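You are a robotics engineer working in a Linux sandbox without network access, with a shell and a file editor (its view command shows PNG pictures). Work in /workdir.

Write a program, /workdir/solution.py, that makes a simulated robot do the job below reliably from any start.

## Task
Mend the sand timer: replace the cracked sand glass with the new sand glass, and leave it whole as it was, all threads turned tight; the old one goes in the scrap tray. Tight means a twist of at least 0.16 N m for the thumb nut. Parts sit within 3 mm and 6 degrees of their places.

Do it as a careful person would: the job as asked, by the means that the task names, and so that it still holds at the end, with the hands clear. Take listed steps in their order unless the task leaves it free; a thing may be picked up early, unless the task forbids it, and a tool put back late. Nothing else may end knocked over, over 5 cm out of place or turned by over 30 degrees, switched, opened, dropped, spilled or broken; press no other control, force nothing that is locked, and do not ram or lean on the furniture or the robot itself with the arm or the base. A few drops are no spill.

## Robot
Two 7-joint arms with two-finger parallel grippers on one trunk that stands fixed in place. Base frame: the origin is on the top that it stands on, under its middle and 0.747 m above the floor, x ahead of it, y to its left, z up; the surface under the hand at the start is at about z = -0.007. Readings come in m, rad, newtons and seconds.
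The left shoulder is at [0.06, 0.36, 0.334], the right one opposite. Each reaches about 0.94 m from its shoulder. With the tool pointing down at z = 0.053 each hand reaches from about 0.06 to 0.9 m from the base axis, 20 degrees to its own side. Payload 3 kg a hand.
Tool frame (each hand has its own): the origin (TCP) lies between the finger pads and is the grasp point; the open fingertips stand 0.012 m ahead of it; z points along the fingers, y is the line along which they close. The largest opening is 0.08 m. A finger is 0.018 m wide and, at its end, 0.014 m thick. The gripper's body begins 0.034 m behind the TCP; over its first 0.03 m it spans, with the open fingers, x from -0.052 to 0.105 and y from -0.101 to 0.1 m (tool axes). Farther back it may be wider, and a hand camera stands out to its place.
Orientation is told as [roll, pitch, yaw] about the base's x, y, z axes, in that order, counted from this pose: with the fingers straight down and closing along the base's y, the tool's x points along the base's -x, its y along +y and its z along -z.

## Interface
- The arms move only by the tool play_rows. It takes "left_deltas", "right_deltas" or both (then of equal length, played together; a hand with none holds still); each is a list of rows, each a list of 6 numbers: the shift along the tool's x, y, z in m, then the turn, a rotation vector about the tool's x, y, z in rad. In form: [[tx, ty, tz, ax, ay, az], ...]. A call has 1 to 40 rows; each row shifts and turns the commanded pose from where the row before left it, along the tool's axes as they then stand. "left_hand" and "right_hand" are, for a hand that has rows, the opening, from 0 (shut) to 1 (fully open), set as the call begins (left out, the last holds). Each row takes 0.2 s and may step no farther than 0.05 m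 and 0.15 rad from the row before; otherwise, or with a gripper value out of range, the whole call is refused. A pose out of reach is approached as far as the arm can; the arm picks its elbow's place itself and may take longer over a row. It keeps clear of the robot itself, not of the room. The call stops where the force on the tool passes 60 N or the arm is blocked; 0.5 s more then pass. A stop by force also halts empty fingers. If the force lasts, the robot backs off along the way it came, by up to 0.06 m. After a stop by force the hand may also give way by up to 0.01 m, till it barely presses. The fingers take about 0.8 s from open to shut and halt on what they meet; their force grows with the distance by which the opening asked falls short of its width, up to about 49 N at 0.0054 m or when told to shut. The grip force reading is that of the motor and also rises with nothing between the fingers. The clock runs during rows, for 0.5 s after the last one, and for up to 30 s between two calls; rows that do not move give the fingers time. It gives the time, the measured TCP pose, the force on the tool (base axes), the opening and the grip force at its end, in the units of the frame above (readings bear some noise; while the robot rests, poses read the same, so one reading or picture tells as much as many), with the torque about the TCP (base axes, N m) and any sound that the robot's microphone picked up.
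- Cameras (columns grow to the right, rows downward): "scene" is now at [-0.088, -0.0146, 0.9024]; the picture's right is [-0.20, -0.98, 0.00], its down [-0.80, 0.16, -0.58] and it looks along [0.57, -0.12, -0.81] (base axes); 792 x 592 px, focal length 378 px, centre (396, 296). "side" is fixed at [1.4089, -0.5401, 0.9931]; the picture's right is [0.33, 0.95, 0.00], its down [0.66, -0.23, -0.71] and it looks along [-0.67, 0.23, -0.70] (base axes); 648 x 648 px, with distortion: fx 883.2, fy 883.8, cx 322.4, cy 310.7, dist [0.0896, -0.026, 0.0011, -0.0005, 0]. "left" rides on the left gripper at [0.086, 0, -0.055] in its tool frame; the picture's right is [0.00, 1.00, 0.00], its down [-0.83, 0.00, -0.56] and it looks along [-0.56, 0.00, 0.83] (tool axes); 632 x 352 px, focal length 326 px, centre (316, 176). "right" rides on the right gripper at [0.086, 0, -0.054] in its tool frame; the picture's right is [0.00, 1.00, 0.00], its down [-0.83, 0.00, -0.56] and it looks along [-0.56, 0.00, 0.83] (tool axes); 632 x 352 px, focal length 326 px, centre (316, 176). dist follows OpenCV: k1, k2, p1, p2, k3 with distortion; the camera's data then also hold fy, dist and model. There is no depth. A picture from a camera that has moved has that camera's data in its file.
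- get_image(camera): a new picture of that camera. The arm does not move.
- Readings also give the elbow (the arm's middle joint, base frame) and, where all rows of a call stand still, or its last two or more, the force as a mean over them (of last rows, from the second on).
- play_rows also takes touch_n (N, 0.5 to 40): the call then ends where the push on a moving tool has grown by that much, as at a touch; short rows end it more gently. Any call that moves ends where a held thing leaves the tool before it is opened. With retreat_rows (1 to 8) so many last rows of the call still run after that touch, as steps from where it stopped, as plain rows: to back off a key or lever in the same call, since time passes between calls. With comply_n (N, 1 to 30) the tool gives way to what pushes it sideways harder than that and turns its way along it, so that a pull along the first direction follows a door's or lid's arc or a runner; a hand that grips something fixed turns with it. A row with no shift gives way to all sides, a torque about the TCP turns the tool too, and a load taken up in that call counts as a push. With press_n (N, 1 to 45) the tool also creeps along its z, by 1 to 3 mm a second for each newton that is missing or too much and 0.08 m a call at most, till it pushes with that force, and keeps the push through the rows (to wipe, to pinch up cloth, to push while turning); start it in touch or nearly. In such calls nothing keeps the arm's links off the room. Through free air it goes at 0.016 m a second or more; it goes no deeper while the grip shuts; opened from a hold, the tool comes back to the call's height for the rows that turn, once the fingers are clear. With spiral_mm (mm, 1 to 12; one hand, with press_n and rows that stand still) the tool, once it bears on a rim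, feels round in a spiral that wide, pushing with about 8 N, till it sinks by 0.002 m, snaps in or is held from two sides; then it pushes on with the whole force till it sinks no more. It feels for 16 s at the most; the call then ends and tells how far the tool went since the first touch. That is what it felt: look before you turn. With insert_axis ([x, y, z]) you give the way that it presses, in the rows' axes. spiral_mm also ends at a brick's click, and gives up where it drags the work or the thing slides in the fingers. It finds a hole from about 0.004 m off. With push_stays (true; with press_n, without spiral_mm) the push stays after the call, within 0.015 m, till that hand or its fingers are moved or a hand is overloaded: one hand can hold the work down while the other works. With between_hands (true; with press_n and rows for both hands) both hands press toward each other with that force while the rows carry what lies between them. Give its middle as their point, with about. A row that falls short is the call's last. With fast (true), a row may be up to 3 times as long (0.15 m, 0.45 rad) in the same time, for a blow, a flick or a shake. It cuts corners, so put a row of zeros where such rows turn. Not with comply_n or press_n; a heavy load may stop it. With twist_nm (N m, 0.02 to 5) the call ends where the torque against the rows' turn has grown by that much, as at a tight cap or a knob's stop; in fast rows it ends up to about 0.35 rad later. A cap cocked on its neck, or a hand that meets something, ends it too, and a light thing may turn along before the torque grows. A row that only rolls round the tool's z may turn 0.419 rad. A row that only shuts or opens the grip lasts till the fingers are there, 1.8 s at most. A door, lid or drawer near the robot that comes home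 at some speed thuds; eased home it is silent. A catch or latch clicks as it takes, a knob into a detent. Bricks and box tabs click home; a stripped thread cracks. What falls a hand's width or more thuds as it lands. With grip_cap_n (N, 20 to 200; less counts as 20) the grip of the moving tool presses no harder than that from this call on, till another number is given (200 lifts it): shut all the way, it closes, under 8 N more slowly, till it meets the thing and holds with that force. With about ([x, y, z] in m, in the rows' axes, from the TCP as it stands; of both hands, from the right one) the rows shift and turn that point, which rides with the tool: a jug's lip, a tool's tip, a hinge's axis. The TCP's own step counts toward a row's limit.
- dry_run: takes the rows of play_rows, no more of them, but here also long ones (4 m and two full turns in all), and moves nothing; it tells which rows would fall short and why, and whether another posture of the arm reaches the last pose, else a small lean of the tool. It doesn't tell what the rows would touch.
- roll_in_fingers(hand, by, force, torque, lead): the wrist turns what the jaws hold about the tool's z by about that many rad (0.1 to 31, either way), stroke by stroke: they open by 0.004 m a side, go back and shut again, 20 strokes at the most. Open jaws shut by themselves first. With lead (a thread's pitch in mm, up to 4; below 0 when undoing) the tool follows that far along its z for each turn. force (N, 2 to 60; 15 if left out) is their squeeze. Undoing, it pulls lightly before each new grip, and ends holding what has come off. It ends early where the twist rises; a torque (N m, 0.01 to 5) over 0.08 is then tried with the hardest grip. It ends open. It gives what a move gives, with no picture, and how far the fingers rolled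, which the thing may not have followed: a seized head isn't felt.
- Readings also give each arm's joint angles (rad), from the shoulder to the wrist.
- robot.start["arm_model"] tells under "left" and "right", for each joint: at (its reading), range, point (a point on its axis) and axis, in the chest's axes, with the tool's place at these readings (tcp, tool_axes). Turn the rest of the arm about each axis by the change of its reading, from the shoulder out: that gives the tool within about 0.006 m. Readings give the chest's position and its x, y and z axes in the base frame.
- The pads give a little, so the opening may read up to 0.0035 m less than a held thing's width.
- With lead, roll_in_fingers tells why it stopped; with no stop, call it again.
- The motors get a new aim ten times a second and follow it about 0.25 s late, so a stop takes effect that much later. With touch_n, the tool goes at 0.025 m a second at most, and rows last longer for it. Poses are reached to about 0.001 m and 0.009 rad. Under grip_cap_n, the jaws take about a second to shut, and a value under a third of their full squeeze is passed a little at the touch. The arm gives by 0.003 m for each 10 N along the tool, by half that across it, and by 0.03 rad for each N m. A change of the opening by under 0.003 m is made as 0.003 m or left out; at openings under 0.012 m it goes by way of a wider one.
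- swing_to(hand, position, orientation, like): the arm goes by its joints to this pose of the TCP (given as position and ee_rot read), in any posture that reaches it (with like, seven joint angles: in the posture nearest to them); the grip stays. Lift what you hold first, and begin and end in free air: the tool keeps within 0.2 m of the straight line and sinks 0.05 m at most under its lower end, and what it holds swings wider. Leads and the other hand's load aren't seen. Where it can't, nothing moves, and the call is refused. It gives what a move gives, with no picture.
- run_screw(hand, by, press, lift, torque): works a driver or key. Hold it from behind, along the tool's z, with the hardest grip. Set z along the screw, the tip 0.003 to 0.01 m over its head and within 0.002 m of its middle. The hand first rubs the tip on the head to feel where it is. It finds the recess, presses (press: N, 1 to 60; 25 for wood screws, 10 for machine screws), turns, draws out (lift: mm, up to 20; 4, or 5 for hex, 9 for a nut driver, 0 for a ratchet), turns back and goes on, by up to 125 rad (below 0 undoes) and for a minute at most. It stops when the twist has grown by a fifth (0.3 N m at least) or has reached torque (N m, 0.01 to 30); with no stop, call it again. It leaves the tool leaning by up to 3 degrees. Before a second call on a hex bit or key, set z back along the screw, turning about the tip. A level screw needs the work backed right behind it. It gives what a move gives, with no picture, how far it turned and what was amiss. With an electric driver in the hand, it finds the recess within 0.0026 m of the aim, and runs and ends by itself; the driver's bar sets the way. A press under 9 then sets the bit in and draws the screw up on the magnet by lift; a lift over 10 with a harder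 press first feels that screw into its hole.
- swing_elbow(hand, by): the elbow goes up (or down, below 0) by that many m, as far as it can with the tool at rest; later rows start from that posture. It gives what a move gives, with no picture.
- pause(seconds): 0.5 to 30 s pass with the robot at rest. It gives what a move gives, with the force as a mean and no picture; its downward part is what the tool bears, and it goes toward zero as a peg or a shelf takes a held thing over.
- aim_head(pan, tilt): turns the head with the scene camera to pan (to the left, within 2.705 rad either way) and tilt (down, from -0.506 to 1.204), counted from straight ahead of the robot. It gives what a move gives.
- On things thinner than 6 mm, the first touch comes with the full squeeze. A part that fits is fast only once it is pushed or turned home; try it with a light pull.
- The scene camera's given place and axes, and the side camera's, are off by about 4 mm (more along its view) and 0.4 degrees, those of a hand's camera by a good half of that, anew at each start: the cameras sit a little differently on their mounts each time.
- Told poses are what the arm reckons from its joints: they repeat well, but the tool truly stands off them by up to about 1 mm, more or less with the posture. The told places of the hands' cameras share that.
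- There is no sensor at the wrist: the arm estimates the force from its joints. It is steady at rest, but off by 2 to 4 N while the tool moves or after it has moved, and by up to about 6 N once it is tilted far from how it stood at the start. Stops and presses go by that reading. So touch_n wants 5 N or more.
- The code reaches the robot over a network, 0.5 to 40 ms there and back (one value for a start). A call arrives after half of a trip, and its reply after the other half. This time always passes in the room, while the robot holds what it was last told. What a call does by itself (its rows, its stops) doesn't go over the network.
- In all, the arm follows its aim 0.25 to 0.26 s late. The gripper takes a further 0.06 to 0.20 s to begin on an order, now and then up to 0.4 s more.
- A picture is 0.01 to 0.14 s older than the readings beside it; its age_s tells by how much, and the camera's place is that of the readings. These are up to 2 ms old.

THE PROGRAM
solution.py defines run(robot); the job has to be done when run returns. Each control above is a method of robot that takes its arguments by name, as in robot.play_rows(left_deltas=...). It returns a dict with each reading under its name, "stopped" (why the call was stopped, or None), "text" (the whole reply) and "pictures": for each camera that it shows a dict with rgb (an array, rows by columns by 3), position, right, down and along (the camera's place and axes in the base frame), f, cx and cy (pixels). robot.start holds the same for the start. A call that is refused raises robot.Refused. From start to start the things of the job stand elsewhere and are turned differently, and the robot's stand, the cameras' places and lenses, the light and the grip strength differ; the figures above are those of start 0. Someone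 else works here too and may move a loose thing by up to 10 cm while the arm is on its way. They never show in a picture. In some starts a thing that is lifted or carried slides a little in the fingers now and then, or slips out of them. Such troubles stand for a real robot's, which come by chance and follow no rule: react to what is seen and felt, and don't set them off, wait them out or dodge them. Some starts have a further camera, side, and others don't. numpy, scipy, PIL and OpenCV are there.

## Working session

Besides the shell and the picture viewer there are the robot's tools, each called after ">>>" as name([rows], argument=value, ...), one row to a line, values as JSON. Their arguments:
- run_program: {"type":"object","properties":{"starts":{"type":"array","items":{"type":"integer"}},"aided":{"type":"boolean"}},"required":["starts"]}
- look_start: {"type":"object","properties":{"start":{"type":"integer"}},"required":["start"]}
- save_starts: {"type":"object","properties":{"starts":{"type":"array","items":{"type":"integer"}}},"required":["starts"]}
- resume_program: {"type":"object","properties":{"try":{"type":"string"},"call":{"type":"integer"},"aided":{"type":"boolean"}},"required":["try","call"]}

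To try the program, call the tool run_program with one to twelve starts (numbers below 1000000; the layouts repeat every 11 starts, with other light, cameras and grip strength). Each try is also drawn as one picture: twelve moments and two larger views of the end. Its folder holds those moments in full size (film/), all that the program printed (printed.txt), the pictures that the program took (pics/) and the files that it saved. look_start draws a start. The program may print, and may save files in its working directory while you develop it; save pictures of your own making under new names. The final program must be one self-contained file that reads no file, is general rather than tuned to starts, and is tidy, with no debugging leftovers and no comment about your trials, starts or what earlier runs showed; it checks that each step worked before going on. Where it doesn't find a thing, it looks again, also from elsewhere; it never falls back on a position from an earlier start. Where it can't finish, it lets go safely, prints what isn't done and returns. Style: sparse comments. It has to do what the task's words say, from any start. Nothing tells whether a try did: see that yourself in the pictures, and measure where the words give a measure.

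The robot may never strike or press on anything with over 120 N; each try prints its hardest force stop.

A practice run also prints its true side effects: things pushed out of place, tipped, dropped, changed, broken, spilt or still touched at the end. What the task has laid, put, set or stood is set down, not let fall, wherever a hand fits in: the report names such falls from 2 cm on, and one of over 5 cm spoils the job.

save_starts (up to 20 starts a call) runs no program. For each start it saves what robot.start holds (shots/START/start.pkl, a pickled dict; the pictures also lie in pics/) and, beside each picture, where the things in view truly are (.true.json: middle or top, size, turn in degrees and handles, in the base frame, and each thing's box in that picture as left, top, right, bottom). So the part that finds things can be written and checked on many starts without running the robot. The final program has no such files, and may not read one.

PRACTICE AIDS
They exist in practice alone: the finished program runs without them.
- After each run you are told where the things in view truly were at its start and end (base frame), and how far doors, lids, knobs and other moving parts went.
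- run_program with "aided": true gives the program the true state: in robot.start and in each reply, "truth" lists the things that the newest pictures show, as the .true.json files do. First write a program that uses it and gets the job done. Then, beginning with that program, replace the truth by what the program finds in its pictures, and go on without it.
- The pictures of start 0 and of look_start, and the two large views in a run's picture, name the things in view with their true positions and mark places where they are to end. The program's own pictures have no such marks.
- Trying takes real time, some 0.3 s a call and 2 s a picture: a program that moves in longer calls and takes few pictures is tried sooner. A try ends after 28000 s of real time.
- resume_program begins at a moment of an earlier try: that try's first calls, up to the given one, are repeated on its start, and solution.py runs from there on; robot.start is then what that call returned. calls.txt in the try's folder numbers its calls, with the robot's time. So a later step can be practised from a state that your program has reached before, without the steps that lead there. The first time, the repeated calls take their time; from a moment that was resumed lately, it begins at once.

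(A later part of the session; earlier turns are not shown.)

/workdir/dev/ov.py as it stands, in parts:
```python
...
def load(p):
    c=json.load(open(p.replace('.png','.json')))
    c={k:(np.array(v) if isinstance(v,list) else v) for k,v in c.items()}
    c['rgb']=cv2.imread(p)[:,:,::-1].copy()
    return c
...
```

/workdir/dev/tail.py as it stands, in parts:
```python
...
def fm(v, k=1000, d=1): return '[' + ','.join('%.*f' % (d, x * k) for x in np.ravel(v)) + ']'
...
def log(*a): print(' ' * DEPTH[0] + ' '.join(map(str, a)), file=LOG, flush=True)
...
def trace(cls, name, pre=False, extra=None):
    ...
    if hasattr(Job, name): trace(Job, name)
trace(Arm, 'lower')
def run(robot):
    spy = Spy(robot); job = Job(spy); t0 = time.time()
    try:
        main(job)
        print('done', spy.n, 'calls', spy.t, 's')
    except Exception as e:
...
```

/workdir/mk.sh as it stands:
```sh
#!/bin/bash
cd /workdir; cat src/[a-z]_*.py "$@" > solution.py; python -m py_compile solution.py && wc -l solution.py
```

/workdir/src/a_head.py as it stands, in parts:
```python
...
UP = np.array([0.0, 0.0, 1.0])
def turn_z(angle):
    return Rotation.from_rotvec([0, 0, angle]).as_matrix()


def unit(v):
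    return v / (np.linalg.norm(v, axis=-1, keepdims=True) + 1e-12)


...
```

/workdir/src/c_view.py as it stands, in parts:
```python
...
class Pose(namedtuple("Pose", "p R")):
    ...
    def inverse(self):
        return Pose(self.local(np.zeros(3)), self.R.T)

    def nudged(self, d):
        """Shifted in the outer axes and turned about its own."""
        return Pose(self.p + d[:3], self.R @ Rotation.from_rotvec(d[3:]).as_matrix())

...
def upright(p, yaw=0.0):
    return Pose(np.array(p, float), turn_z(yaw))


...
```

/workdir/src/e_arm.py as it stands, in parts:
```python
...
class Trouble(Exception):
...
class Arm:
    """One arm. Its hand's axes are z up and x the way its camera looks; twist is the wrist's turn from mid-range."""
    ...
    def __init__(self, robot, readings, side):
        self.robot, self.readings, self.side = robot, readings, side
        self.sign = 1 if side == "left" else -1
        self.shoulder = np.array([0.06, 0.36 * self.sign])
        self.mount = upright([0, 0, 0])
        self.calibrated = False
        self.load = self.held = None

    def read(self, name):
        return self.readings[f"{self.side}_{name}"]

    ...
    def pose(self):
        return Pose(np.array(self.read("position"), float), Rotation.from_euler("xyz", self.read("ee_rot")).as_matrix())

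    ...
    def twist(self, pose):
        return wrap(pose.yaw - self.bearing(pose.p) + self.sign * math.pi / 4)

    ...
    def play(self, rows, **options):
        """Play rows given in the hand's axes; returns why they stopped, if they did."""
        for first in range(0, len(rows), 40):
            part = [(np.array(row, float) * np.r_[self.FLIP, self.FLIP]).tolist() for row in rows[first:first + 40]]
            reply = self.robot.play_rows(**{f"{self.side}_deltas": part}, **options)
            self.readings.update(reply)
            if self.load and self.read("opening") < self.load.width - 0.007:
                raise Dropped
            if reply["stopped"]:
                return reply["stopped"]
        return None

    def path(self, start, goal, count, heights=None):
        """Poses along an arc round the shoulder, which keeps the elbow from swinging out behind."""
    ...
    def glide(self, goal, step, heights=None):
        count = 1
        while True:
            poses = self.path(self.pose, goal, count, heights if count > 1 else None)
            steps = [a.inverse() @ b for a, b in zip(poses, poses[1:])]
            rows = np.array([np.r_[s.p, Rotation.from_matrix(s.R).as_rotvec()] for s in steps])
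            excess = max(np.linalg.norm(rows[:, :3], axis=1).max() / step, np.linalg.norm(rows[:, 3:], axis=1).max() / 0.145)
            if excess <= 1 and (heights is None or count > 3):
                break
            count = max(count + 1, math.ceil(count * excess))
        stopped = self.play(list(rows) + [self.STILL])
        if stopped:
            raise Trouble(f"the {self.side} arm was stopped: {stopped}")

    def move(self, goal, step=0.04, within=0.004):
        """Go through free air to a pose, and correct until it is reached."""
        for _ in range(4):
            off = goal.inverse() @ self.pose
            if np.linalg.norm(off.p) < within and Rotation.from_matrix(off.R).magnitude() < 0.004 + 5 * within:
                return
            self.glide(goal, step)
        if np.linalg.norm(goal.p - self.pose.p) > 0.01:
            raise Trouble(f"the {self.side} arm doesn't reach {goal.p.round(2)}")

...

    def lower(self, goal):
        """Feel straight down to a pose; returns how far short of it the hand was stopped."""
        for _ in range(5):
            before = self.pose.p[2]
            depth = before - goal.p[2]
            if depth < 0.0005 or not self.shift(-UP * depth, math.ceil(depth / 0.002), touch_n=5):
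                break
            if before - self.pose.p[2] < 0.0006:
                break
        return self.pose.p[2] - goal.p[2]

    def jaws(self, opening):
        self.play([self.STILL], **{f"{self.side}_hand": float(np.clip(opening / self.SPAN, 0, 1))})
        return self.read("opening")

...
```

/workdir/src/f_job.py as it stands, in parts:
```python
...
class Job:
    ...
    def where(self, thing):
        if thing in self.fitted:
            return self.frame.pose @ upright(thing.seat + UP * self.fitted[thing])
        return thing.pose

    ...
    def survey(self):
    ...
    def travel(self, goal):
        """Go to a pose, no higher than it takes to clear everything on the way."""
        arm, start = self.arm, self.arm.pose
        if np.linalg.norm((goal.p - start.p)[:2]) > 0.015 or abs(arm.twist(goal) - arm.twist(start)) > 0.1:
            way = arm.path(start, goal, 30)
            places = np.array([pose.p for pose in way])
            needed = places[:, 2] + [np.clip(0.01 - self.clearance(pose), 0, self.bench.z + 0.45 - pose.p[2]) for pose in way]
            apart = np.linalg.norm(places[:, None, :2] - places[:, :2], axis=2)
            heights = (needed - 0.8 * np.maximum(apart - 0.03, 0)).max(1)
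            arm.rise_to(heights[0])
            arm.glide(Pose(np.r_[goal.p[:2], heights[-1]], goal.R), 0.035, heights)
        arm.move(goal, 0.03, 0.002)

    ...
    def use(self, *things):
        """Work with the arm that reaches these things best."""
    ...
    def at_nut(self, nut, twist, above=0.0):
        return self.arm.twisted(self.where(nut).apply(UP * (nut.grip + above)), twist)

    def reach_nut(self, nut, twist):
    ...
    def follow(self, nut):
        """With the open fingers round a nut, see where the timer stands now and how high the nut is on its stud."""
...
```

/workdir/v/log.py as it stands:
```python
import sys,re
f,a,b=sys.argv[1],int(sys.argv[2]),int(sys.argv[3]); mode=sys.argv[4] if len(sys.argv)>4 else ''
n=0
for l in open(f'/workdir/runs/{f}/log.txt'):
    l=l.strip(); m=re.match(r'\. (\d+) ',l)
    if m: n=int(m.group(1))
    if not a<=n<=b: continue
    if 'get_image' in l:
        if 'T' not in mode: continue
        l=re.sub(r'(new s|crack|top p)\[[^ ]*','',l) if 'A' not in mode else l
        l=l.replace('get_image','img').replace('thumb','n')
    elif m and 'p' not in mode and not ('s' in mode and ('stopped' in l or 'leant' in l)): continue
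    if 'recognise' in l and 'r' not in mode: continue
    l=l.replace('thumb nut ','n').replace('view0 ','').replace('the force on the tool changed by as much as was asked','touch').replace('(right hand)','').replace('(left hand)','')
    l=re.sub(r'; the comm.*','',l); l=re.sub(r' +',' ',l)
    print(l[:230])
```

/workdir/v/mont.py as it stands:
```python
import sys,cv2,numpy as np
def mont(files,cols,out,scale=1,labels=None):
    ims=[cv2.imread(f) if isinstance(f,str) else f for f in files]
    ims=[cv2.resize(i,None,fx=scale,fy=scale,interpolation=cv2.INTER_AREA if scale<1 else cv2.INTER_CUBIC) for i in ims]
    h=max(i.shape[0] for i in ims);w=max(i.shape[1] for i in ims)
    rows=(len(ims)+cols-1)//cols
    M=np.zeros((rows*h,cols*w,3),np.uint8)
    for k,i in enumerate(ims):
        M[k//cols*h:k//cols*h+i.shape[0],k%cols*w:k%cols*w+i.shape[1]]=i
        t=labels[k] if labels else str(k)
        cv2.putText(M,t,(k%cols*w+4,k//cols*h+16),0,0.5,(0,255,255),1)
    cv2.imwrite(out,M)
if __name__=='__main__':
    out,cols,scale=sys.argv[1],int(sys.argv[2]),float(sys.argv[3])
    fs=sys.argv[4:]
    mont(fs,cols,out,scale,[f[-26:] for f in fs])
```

```bash
cd /workdir && python - <<'E'
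s=open('/workdir/src/e_arm.py').read()
s=s.replace('''        self.load = self.held = None
''','''        self.load = self.held = None
        self.aim = self.pose
''')
s=s.replace('''            self.readings.update(reply)
            if self.load and''','''            self.readings.update(reply)
            for row in rows[first:first + 40]:
                self.aim = self.aim @ upright([0, 0, 0]).nudged(row)
            if reply["stopped"]:
                self.aim = self.pose
            if self.load and''')
s=s.replace("poses = self.path(self.pose, goal,","poses = self.path(self.aim, goal,")
a=s.index('    def move('); b=s.index('    def lower')
s=s[:a]+'''    def move(self, goal, step=0.04, within=0.01):
        """Go through free air to a pose, and correct the place where that falls short."""
        off = goal.inverse() @ self.aim
        if np.linalg.norm(off.p) > 1e-4 or Rotation.from_matrix(off.R).magnitude() > 0.001:
            self.glide(goal, step)
        for _ in range(2):
            miss = goal.p - self.pose.p
            if np.linalg.norm(miss) > 0.015:
                self.aim = self.pose
                raise Trouble(f"the {self.side} arm doesn't reach {goal.p.round(2)}")
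            if np.linalg.norm(miss) > within:
                self.shift(0.7 * miss)

    def rise_to(self, z, step=0.03):
        self.move(Pose(np.r_[self.aim.p[:2], z], self.aim.R), step)

    def shift(self, by, count=1, **options):
        """A step in the base's axes from where the arm was last sent."""
        return self.play([np.r_[by @ self.aim.R / count, 0, 0, 0]] * count + [self.STILL], **options)

    def roll(self, angle, by=np.zeros(3), about=np.zeros(3), rate=0.41, **options):
        """Turn about the hand's z through the point `about` of the hand, while going `by` in the base's axes."""
        count = max(1, math.ceil(abs(angle) / rate))
        rows = [np.r_[by @ self.aim.R @ turn_z(angle * k / count) / count + about - turn_z(angle / count) @ about,
                      0, 0, angle / count] for k in range(count)]
        return self.play(rows + [self.STILL], **options)

'''+s[b:]
open('/workdir/src/e_arm.py','w').write(s)
s=open('/workdir/src/f_job.py').read()
s=s.replace("arm, start = self.arm, self.arm.pose","arm, start = self.arm, self.arm.aim")
open('/workdir/src/f_job.py','w').write(s)
s=open('/workdir/dev/tail.py').read()
s=s.replace('''trace(Arm, 'lower')''','''trace(Arm, 'lower')
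_play = Arm.play
def play(self, rows, **k):
    try: return _play(self, rows, **k)
    finally: log('~', fm(self.pose.p - self.aim.p))
Arm.play = play''')
open('/workdir/dev/tail.py','w').write(s)
s=open('/workdir/v/log.py').read()
s=s.replace("    if 'recognise' in l","    if l.startswith('~') and 'e' not in mode: continue\n    if l.startswith(('File','~~','raise','Traceback')) and not l.startswith('~ '): continue\n    if 'recognise' in l")
open('/workdir/v/log.py','w').write(s)
E
cat > /tmp/m.py <<'E'
def main(job):
    job.survey(); job.use(job.frame, job.tray); arm=job.arm; spy=job.robot
    def state(nut):
        T=spy.truth; f=[t for t in T if t['name']=='timer frame'][0]; p=job.where(nut).p
        n=min([t for t in T if t['name']=='thumb nut'],key=lambda t:np.linalg.norm(t['centre'][:2]-p[:2]))
        return np.array(f['centre'][:2]),f['yaw'],(n['yaw']-f['yaw']+180)%360-180,f['tilt']
    for nut,(push,lean) in zip(job.nuts,((0.007,0.004),(0.010,0.006),(0.015,0.008))):
        job.reach_nut(nut,-0.5); job.follow(nut)
        for angle in (0.8,-1.9):
            arm.move(job.at_nut(nut,arm.twist(arm.aim)),0.005,0.0006)
            c0,y0,_,_=state(nut); arm.jaws(0); F0=np.array(arm.read('ft_force')); T0=arm.read('ft_torque')[2]; z0=arm.pose.p[2]
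            inward=-unit(job.frame.pose.R@(nut.seat*[1,1,0])); start=arm.aim
            arm.shift(-UP*push); arm.shift(inward*lean,2)
            out=[]
            def rec():
                c,y,rel,tilt=state(nut); F=np.array(arm.read('ft_force'))-F0
                out.append('%d/%d/%.2f'%(rel,(y-y0+180)%360-180,arm.read('ft_torque')[2]))
                return 'P%.0f F%.1f slid%.0f t%d dz%.1f'%(F[2],-F@inward,(c-c0)@inward[:2]*1000,tilt,(arm.pose.p[2]-z0)*1000)
            a=rec()
            for d in ([0.4,0.4] if angle>0 else [-0.5,-0.3]+[-0.15]*5+[-0.35]):
                arm.roll(d,rate=0.15); b=rec()
            arm.play([np.r_[(arm.pose.p-arm.aim.p)@arm.aim.R,0,0,0]]); rec(); g=arm.read('gripper_force')
            arm.jaws(nut.opening); rec()
            log('#',nut.name[-1],'g%.0f T0 %.2f'%(g,T0),a,'|',*out,'|',b)
            job.follow(nut)
        arm.shift(UP*0.045,3)
E
./mk.sh dev/tail.py /tmp/m.py
```

```text
1171 solution.py
```

>>> run_program(starts=[0,1,2,4,5,6,8,9], aided=true)

```text
start 0: the program ran to its end; ended at 105 s after 72 calls; force stops 0; side effects: none; picture: runs/015_start0/film.png
truly, at the start (base frame, m): timer frame middle [0.501, -0.275, 0.078], turned 107.0 degrees; new sand glass middle [0.351, 0.007, 0.059], turned 42.0 degrees; top plate middle [0.501, -0.275, 0.157], turned 107.0 degrees; thumb nut middle [0.458, -0.288, 0.164], turned 107.0 degrees; thumb nut middle [0.534, -0.306, 0.164], turned 107.0 degrees; thumb nut middle [0.511, -0.232, 0.164], turned 107.0 degrees; cracked sand glass middle [0.501, -0.275, 0.081], turned 107.0 degrees; scrap tray top [0.726, -0.397, -0.003], turned 141.0 degrees; timer leaflet middle [0.331, -0.377, 0.126], turned 131.0 degrees
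truly, at the end (base frame, m): timer frame middle [0.478, -0.257, 0.078], turned 53.0 degrees; new sand glass middle [0.351, 0.007, 0.059], turned 42.0 degrees; top plate middle [0.478, -0.257, 0.157], turned 53.0 degrees; thumb nut middle [0.442, -0.23, 0.164], turned 99.0 degrees; thumb nut middle [0.473, -0.302, 0.164], turned 53.0 degrees; thumb nut middle [0.52, -0.24, 0.164], turned 43.0 degrees; cracked sand glass middle [0.478, -0.258, 0.081], turned 53.0 degrees; scrap tray top [0.726, -0.397, -0.003], turned 141.0 degrees; timer leaflet middle [0.331, -0.377, 0.126], turned 131.0 degrees; spares board middle [0.322, 0.069, 0.0], turned 137.0 degrees; scrap tray middle [0.726, -0.397, 0.008], turned 141.0 degrees
FAILED 72 104.8 Trouble('the timer is lost from sight') ~^^^^^^^^^^^^^^^

start 1: the program ran to its end; ended at 194 s after 142 calls; force stops 1, the hardest at 60 N; side effects: none; picture: runs/015_start1/film.png
truly, at the start (base frame, m): timer frame middle [0.441, -0.2, 0.083], turned 115.0 degrees; new sand glass middle [0.322, -0.063, 0.064], turned 76.0 degrees; top plate middle [0.441, -0.2, 0.161], turned 115.0 degrees; thumb nut middle [0.401, -0.219, 0.168], turned 115.0 degrees; thumb nut middle [0.478, -0.225, 0.168], turned 115.0 degrees; thumb nut middle [0.445, -0.155, 0.168], turned 115.0 degrees; cracked sand glass middle [0.441, -0.2, 0.086], turned 115.0 degrees; scrap tray top [0.67, -0.399, 0.002], turned 137.0 degrees; scrap tray middle [0.67, -0.399, 0.013], turned 137.0 degrees
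truly, at the end (base frame, m): timer frame middle [0.44, -0.227, 0.083], turned -19.0 degrees; new sand glass middle [0.322, -0.063, 0.064], turned 76.0 degrees; top plate middle [0.44, -0.227, 0.161], turned -19.0 degrees; thumb nut middle [0.454, -0.184, 0.168], turned -31.0 degrees; thumb nut middle [0.396, -0.236, 0.168], turned -28.0 degrees; thumb nut middle [0.47, -0.261, 0.168], turned -29.0 degrees; cracked sand glass middle [0.44, -0.227, 0.086], turned -18.0 degrees; scrap tray top [0.67, -0.399, 0.002], turned 137.0 degrees; timer leaflet middle [0.267, -0.332, 0.13], turned 129.0 degrees; spares board middle [0.309, 0.012, 0.005], turned 127.0 degrees; scrap tray middle [0.67, -0.399, 0.013], turned 137.0 degrees
done 142 calls 193.6 s

start 2: the program ran to its end; ended at 127 s after 92 calls; force stops 0; side effects: none; picture: runs/015_start2/film.png
truly, at the start (base frame, m): timer frame middle [0.363, 0.07, 0.081], turned 110.0 degrees; new sand glass middle [0.436, 0.281, 0.062], turned -157.0 degrees; top plate middle [0.363, 0.07, 0.159], turned 110.0 degrees; thumb nut middle [0.321, 0.055, 0.166], turned 110.0 degrees; thumb nut middle [0.398, 0.041, 0.166], turned 110.0 degrees; thumb nut middle [0.371, 0.114, 0.166], turned 110.0 degrees; cracked sand glass middle [0.363, 0.07, 0.084], turned 110.0 degrees; scrap tray top [0.39, -0.261, 0.0], turned 54.0 degrees; scrap tray middle [0.39, -0.261, 0.011], turned 54.0 degrees; spares board middle [0.472, 0.321, 0.003], turned 75.0 degrees
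truly, at the end (base frame, m): timer frame middle [0.323, 0.054, 0.081], turned 22.0 degrees; new sand glass middle [0.436, 0.281, 0.062], turned -157.0 degrees; top plate middle [0.323, 0.054, 0.159], turned 22.0 degrees; thumb nut middle [0.306, 0.095, 0.166], turned 1.0 degrees; thumb nut middle [0.295, 0.018, 0.166], turned 22.0 degrees; thumb nut middle [0.367, 0.048, 0.166], turned 4.0 degrees; cracked sand glass middle [0.322, 0.054, 0.084], turned 22.0 degrees; scrap tray top [0.39, -0.261, 0.0], turned 54.0 degrees; timer leaflet middle [0.16, 0.023, 0.128], turned 86.0 degrees; spares board middle [0.472, 0.321, 0.003], turned 75.0 degrees; scrap tray middle [0.39, -0.261, 0.011], turned 54.0 degrees
FAILED 92 126.8 Trouble('the timer is lost from sight') ~^^^^^^^^^^^^^^^

start 4: the program ran to its end; ended at 165 s after 127 calls; force stops 0; side effects: none; picture: runs/015_start4/film.png
truly, at the start (base frame, m): timer frame middle [0.36, 0.055, 0.083], turned 123.0 degrees; new sand glass middle [0.419, 0.228, 0.064], turned 56.0 degrees; top plate middle [0.36, 0.054, 0.161], turned 123.0 degrees; thumb nut middle [0.322, 0.03, 0.168], turned 123.0 degrees; thumb nut middle [0.4, 0.034, 0.168], turned 123.0 degrees; thumb nut middle [0.357, 0.099, 0.168], turned 123.0 degrees; cracked sand glass middle [0.36, 0.055, 0.086], turned 123.0 degrees; scrap tray top [0.414, -0.284, 0.002], turned 112.0 degrees; scrap tray middle [0.414, -0.284, 0.013], turned 112.0 degrees; spares board middle [0.439, 0.283, 0.005], turned 97.0 degrees
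truly, at the end (base frame, m): timer frame middle [0.341, 0.044, 0.083], turned -7.0 degrees; new sand glass middle [0.419, 0.228, 0.064], turned 56.0 degrees; top plate middle [0.34, 0.045, 0.161], turned -7.0 degrees; thumb nut middle [0.346, 0.089, 0.168], turned -16.0 degrees; thumb nut middle [0.299, 0.027, 0.168], turned -22.0 degrees; thumb nut middle [0.377, 0.018, 0.168], turned -15.0 degrees; cracked sand glass middle [0.341, 0.045, 0.086], turned -6.0 degrees; scrap tray top [0.414, -0.284, 0.002], turned 112.0 degrees; timer leaflet middle [0.164, 0.021, 0.131], turned 95.0 degrees; spares board middle [0.439, 0.283, 0.005], turned 97.0 degrees; scrap tray middle [0.414, -0.284, 0.013], turned 112.0 degrees
FAILED 127 164.8 Trouble('the timer is lost from sight') ~^^^^^^^^^^^^^^^

start 5: the program ran to its end; ended at 51 s after 17 calls; force stops 0; side effects: none; picture: runs/015_start5/film.png
truly, at the start (base frame, m): timer frame middle [0.472, -0.207, 0.081], turned 170.0 degrees; new sand glass middle [0.343, 0.012, 0.061], turned 110.0 degrees; top plate middle [0.472, -0.207, 0.159], turned 170.0 degrees; thumb nut middle [0.465, -0.252, 0.166], turned 170.0 degrees; thumb nut middle [0.514, -0.191, 0.166], turned 170.0 degrees; thumb nut middle [0.437, -0.178, 0.166], turned 170.0 degrees; cracked sand glass middle [0.472, -0.207, 0.083], turned 170.0 degrees; scrap tray top [0.754, -0.347, -0.001], turned 108.0 degrees; timer leaflet middle [0.278, -0.292, 0.128], turned 137.0 degrees; spares board middle [0.354, 0.063, 0.002], turned 112.0 degrees
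truly, at the end (base frame, m): timer frame middle [0.472, -0.207, 0.081], turned 170.0 degrees; new sand glass middle [0.343, 0.012, 0.061], turned 110.0 degrees; top plate middle [0.472, -0.207, 0.159], turned 170.0 degrees; thumb nut middle [0.465, -0.252, 0.166], turned 170.0 degrees; thumb nut middle [0.514, -0.191, 0.166], turned 170.0 degrees; thumb nut middle [0.437, -0.178, 0.166], turned 170.0 degrees; cracked sand glass middle [0.472, -0.207, 0.083], turned 170.0 degrees; scrap tray top [0.754, -0.347, -0.001], turned 108.0 degrees; timer leaflet middle [0.278, -0.292, 0.128], turned 137.0 degrees
FAILED 17 50.5 Trouble('the right arm was stopped: stopped in row 21 (right hand): the arm was blocked; the commanded pose is now the measured one') ^^^^^^^^^^^^^^^^^^^^^^^^^^^^^^^^^^^^^^^^^^^^^^^^^^^^^^^^^^^^

start 6: the program ran to its end; ended at 167 s after 124 calls; force stops 0; side effects: none; picture: runs/015_start6/film.png
truly, at the start (base frame, m): timer frame middle [0.425, -0.062, 0.077], turned 112.0 degrees; new sand glass middle [0.54, 0.219, 0.058], turned 4.0 degrees; top plate middle [0.425, -0.062, 0.155], turned 112.0 degrees; thumb nut middle [0.383, -0.079, 0.162], turned 112.0 degrees; thumb nut middle [0.46, -0.089, 0.162], turned 112.0 degrees; thumb nut middle [0.431, -0.017, 0.162], turned 112.0 degrees; cracked sand glass middle [0.425, -0.062, 0.08], turned 112.0 degrees; scrap tray top [0.502, -0.276, -0.004], turned 67.0 degrees; scrap tray middle [0.502, -0.276, 0.007], turned 67.0 degrees; spares board middle [0.516, 0.294, -0.001], turned 82.0 degrees; timer leaflet middle [0.192, 0.068, 0.125], turned 81.0 degrees
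truly, at the end (base frame, m): timer frame middle [0.404, -0.071, 0.077], turned -22.0 degrees; new sand glass middle [0.54, 0.219, 0.058], turned 4.0 degrees; top plate middle [0.404, -0.071, 0.155], turned -22.0 degrees; thumb nut middle [0.421, -0.029, 0.162], turned -33.0 degrees; thumb nut middle [0.36, -0.077, 0.162], turned -37.0 degrees; thumb nut middle [0.432, -0.106, 0.162], turned -31.0 degrees; cracked sand glass middle [0.404, -0.072, 0.08], turned -21.0 degrees; scrap tray top [0.502, -0.276, -0.004], turned 67.0 degrees; timer leaflet middle [0.192, 0.068, 0.125], turned 81.0 degrees; scrap tray middle [0.502, -0.276, 0.007], turned 67.0 degrees; polishing cloth middle [0.359, 0.565, 0.019], its own corners [[0.374, 0.549, -0.007], [0.343, 0.658, 0.0], [0.332, 0.507, 0.044], [0.33, 0.448, -0.007]], 19% lying open; spares board middle [0.516, 0.294, -0.001], turned 82.0 degrees
FAILED 124 167.3 Trouble('the timer is lost from sight') ~^^^^^^^^^^^^^^^

start 8: the program ran to its end; ended at 120 s after 85 calls; force stops 0; side effects: none; picture: runs/015_start8/film.png
truly, at the start (base frame, m): timer frame middle [0.498, -0.215, 0.075], turned 59.0 degrees; new sand glass middle [0.362, -0.012, 0.056], turned -26.0 degrees; top plate middle [0.498, -0.215, 0.154], turned 59.0 degrees; thumb nut middle [0.459, -0.192, 0.161], turned 59.0 degrees; thumb nut middle [0.497, -0.26, 0.161], turned 59.0 degrees; thumb nut middle [0.537, -0.193, 0.161], turned 59.0 degrees; cracked sand glass middle [0.498, -0.215, 0.078], turned 59.0 degrees; scrap tray top [0.661, -0.448, -0.006], turned 126.0 degrees; timer leaflet middle [0.249, -0.305, 0.123], turned 130.0 degrees; scrap tray middle [0.661, -0.448, 0.005], turned 126.0 degrees
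truly, at the end (base frame, m): timer frame middle [0.465, -0.171, 0.075], turned -49.0 degrees; new sand glass middle [0.362, -0.012, 0.056], turned -26.0 degrees; top plate middle [0.465, -0.171, 0.154], turned -49.0 degrees; thumb nut middle [0.499, -0.142, 0.161], turned -57.0 degrees; thumb nut middle [0.422, -0.157, 0.161], turned -49.0 degrees; thumb nut middle [0.473, -0.215, 0.161], turned -56.0 degrees; cracked sand glass middle [0.466, -0.171, 0.078], turned -49.0 degrees; scrap tray top [0.661, -0.448, -0.006], turned 126.0 degrees; spares board middle [0.33, 0.028, -0.003], turned 119.0 degrees; timer leaflet middle [0.249, -0.305, 0.123], turned 130.0 degrees; scrap tray middle [0.661, -0.448, 0.005], turned 126.0 degrees
FAILED 85 120.0 Trouble('the timer is lost from sight') ~^^^^^^^^^^^^^^^

start 9: the program ran to its end; ended at 154 s after 111 calls; force stops 0; side effects: none; picture: runs/015_start9/film.png
truly, at the start (base frame, m): timer frame middle [0.448, -0.053, 0.076], turned 48.0 degrees; new sand glass middle [0.372, 0.283, 0.057], turned 82.0 degrees; top plate middle [0.448, -0.053, 0.154], turned 48.0 degrees; thumb nut middle [0.415, -0.023, 0.161], turned 48.0 degrees; thumb nut middle [0.439, -0.097, 0.161], turned 48.0 degrees; thumb nut middle [0.491, -0.039, 0.161], turned 48.0 degrees; cracked sand glass middle [0.448, -0.053, 0.079], turned 48.0 degrees; scrap tray top [0.517, -0.245, -0.005], turned 63.0 degrees; scrap tray middle [0.517, -0.245, 0.006], turned 63.0 degrees
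truly, at the end (base frame, m): timer frame middle [0.422, -0.009, 0.076], turned -47.0 degrees; new sand glass middle [0.372, 0.283, 0.057], turned 82.0 degrees; top plate middle [0.422, -0.009, 0.154], turned -47.0 degrees; thumb nut middle [0.455, 0.021, 0.161], turned -59.0 degrees; thumb nut middle [0.379, 0.004, 0.161], turned -3.0 degrees; thumb nut middle [0.432, -0.053, 0.161], turned -61.0 degrees; cracked sand glass middle [0.422, -0.009, 0.079], turned -47.0 degrees; scrap tray top [0.517, -0.245, -0.005], turned 63.0 degrees; timer leaflet middle [0.211, -0.028, 0.123], turned 93.0 degrees; scrap tray middle [0.517, -0.245, 0.006], turned 63.0 degrees; spares board middle [0.387, 0.347, -0.002], turned 84.0 degrees
FAILED 111 153.7 Trouble('the timer is lost from sight') ~^^^^^^^^^^^^^^^
```

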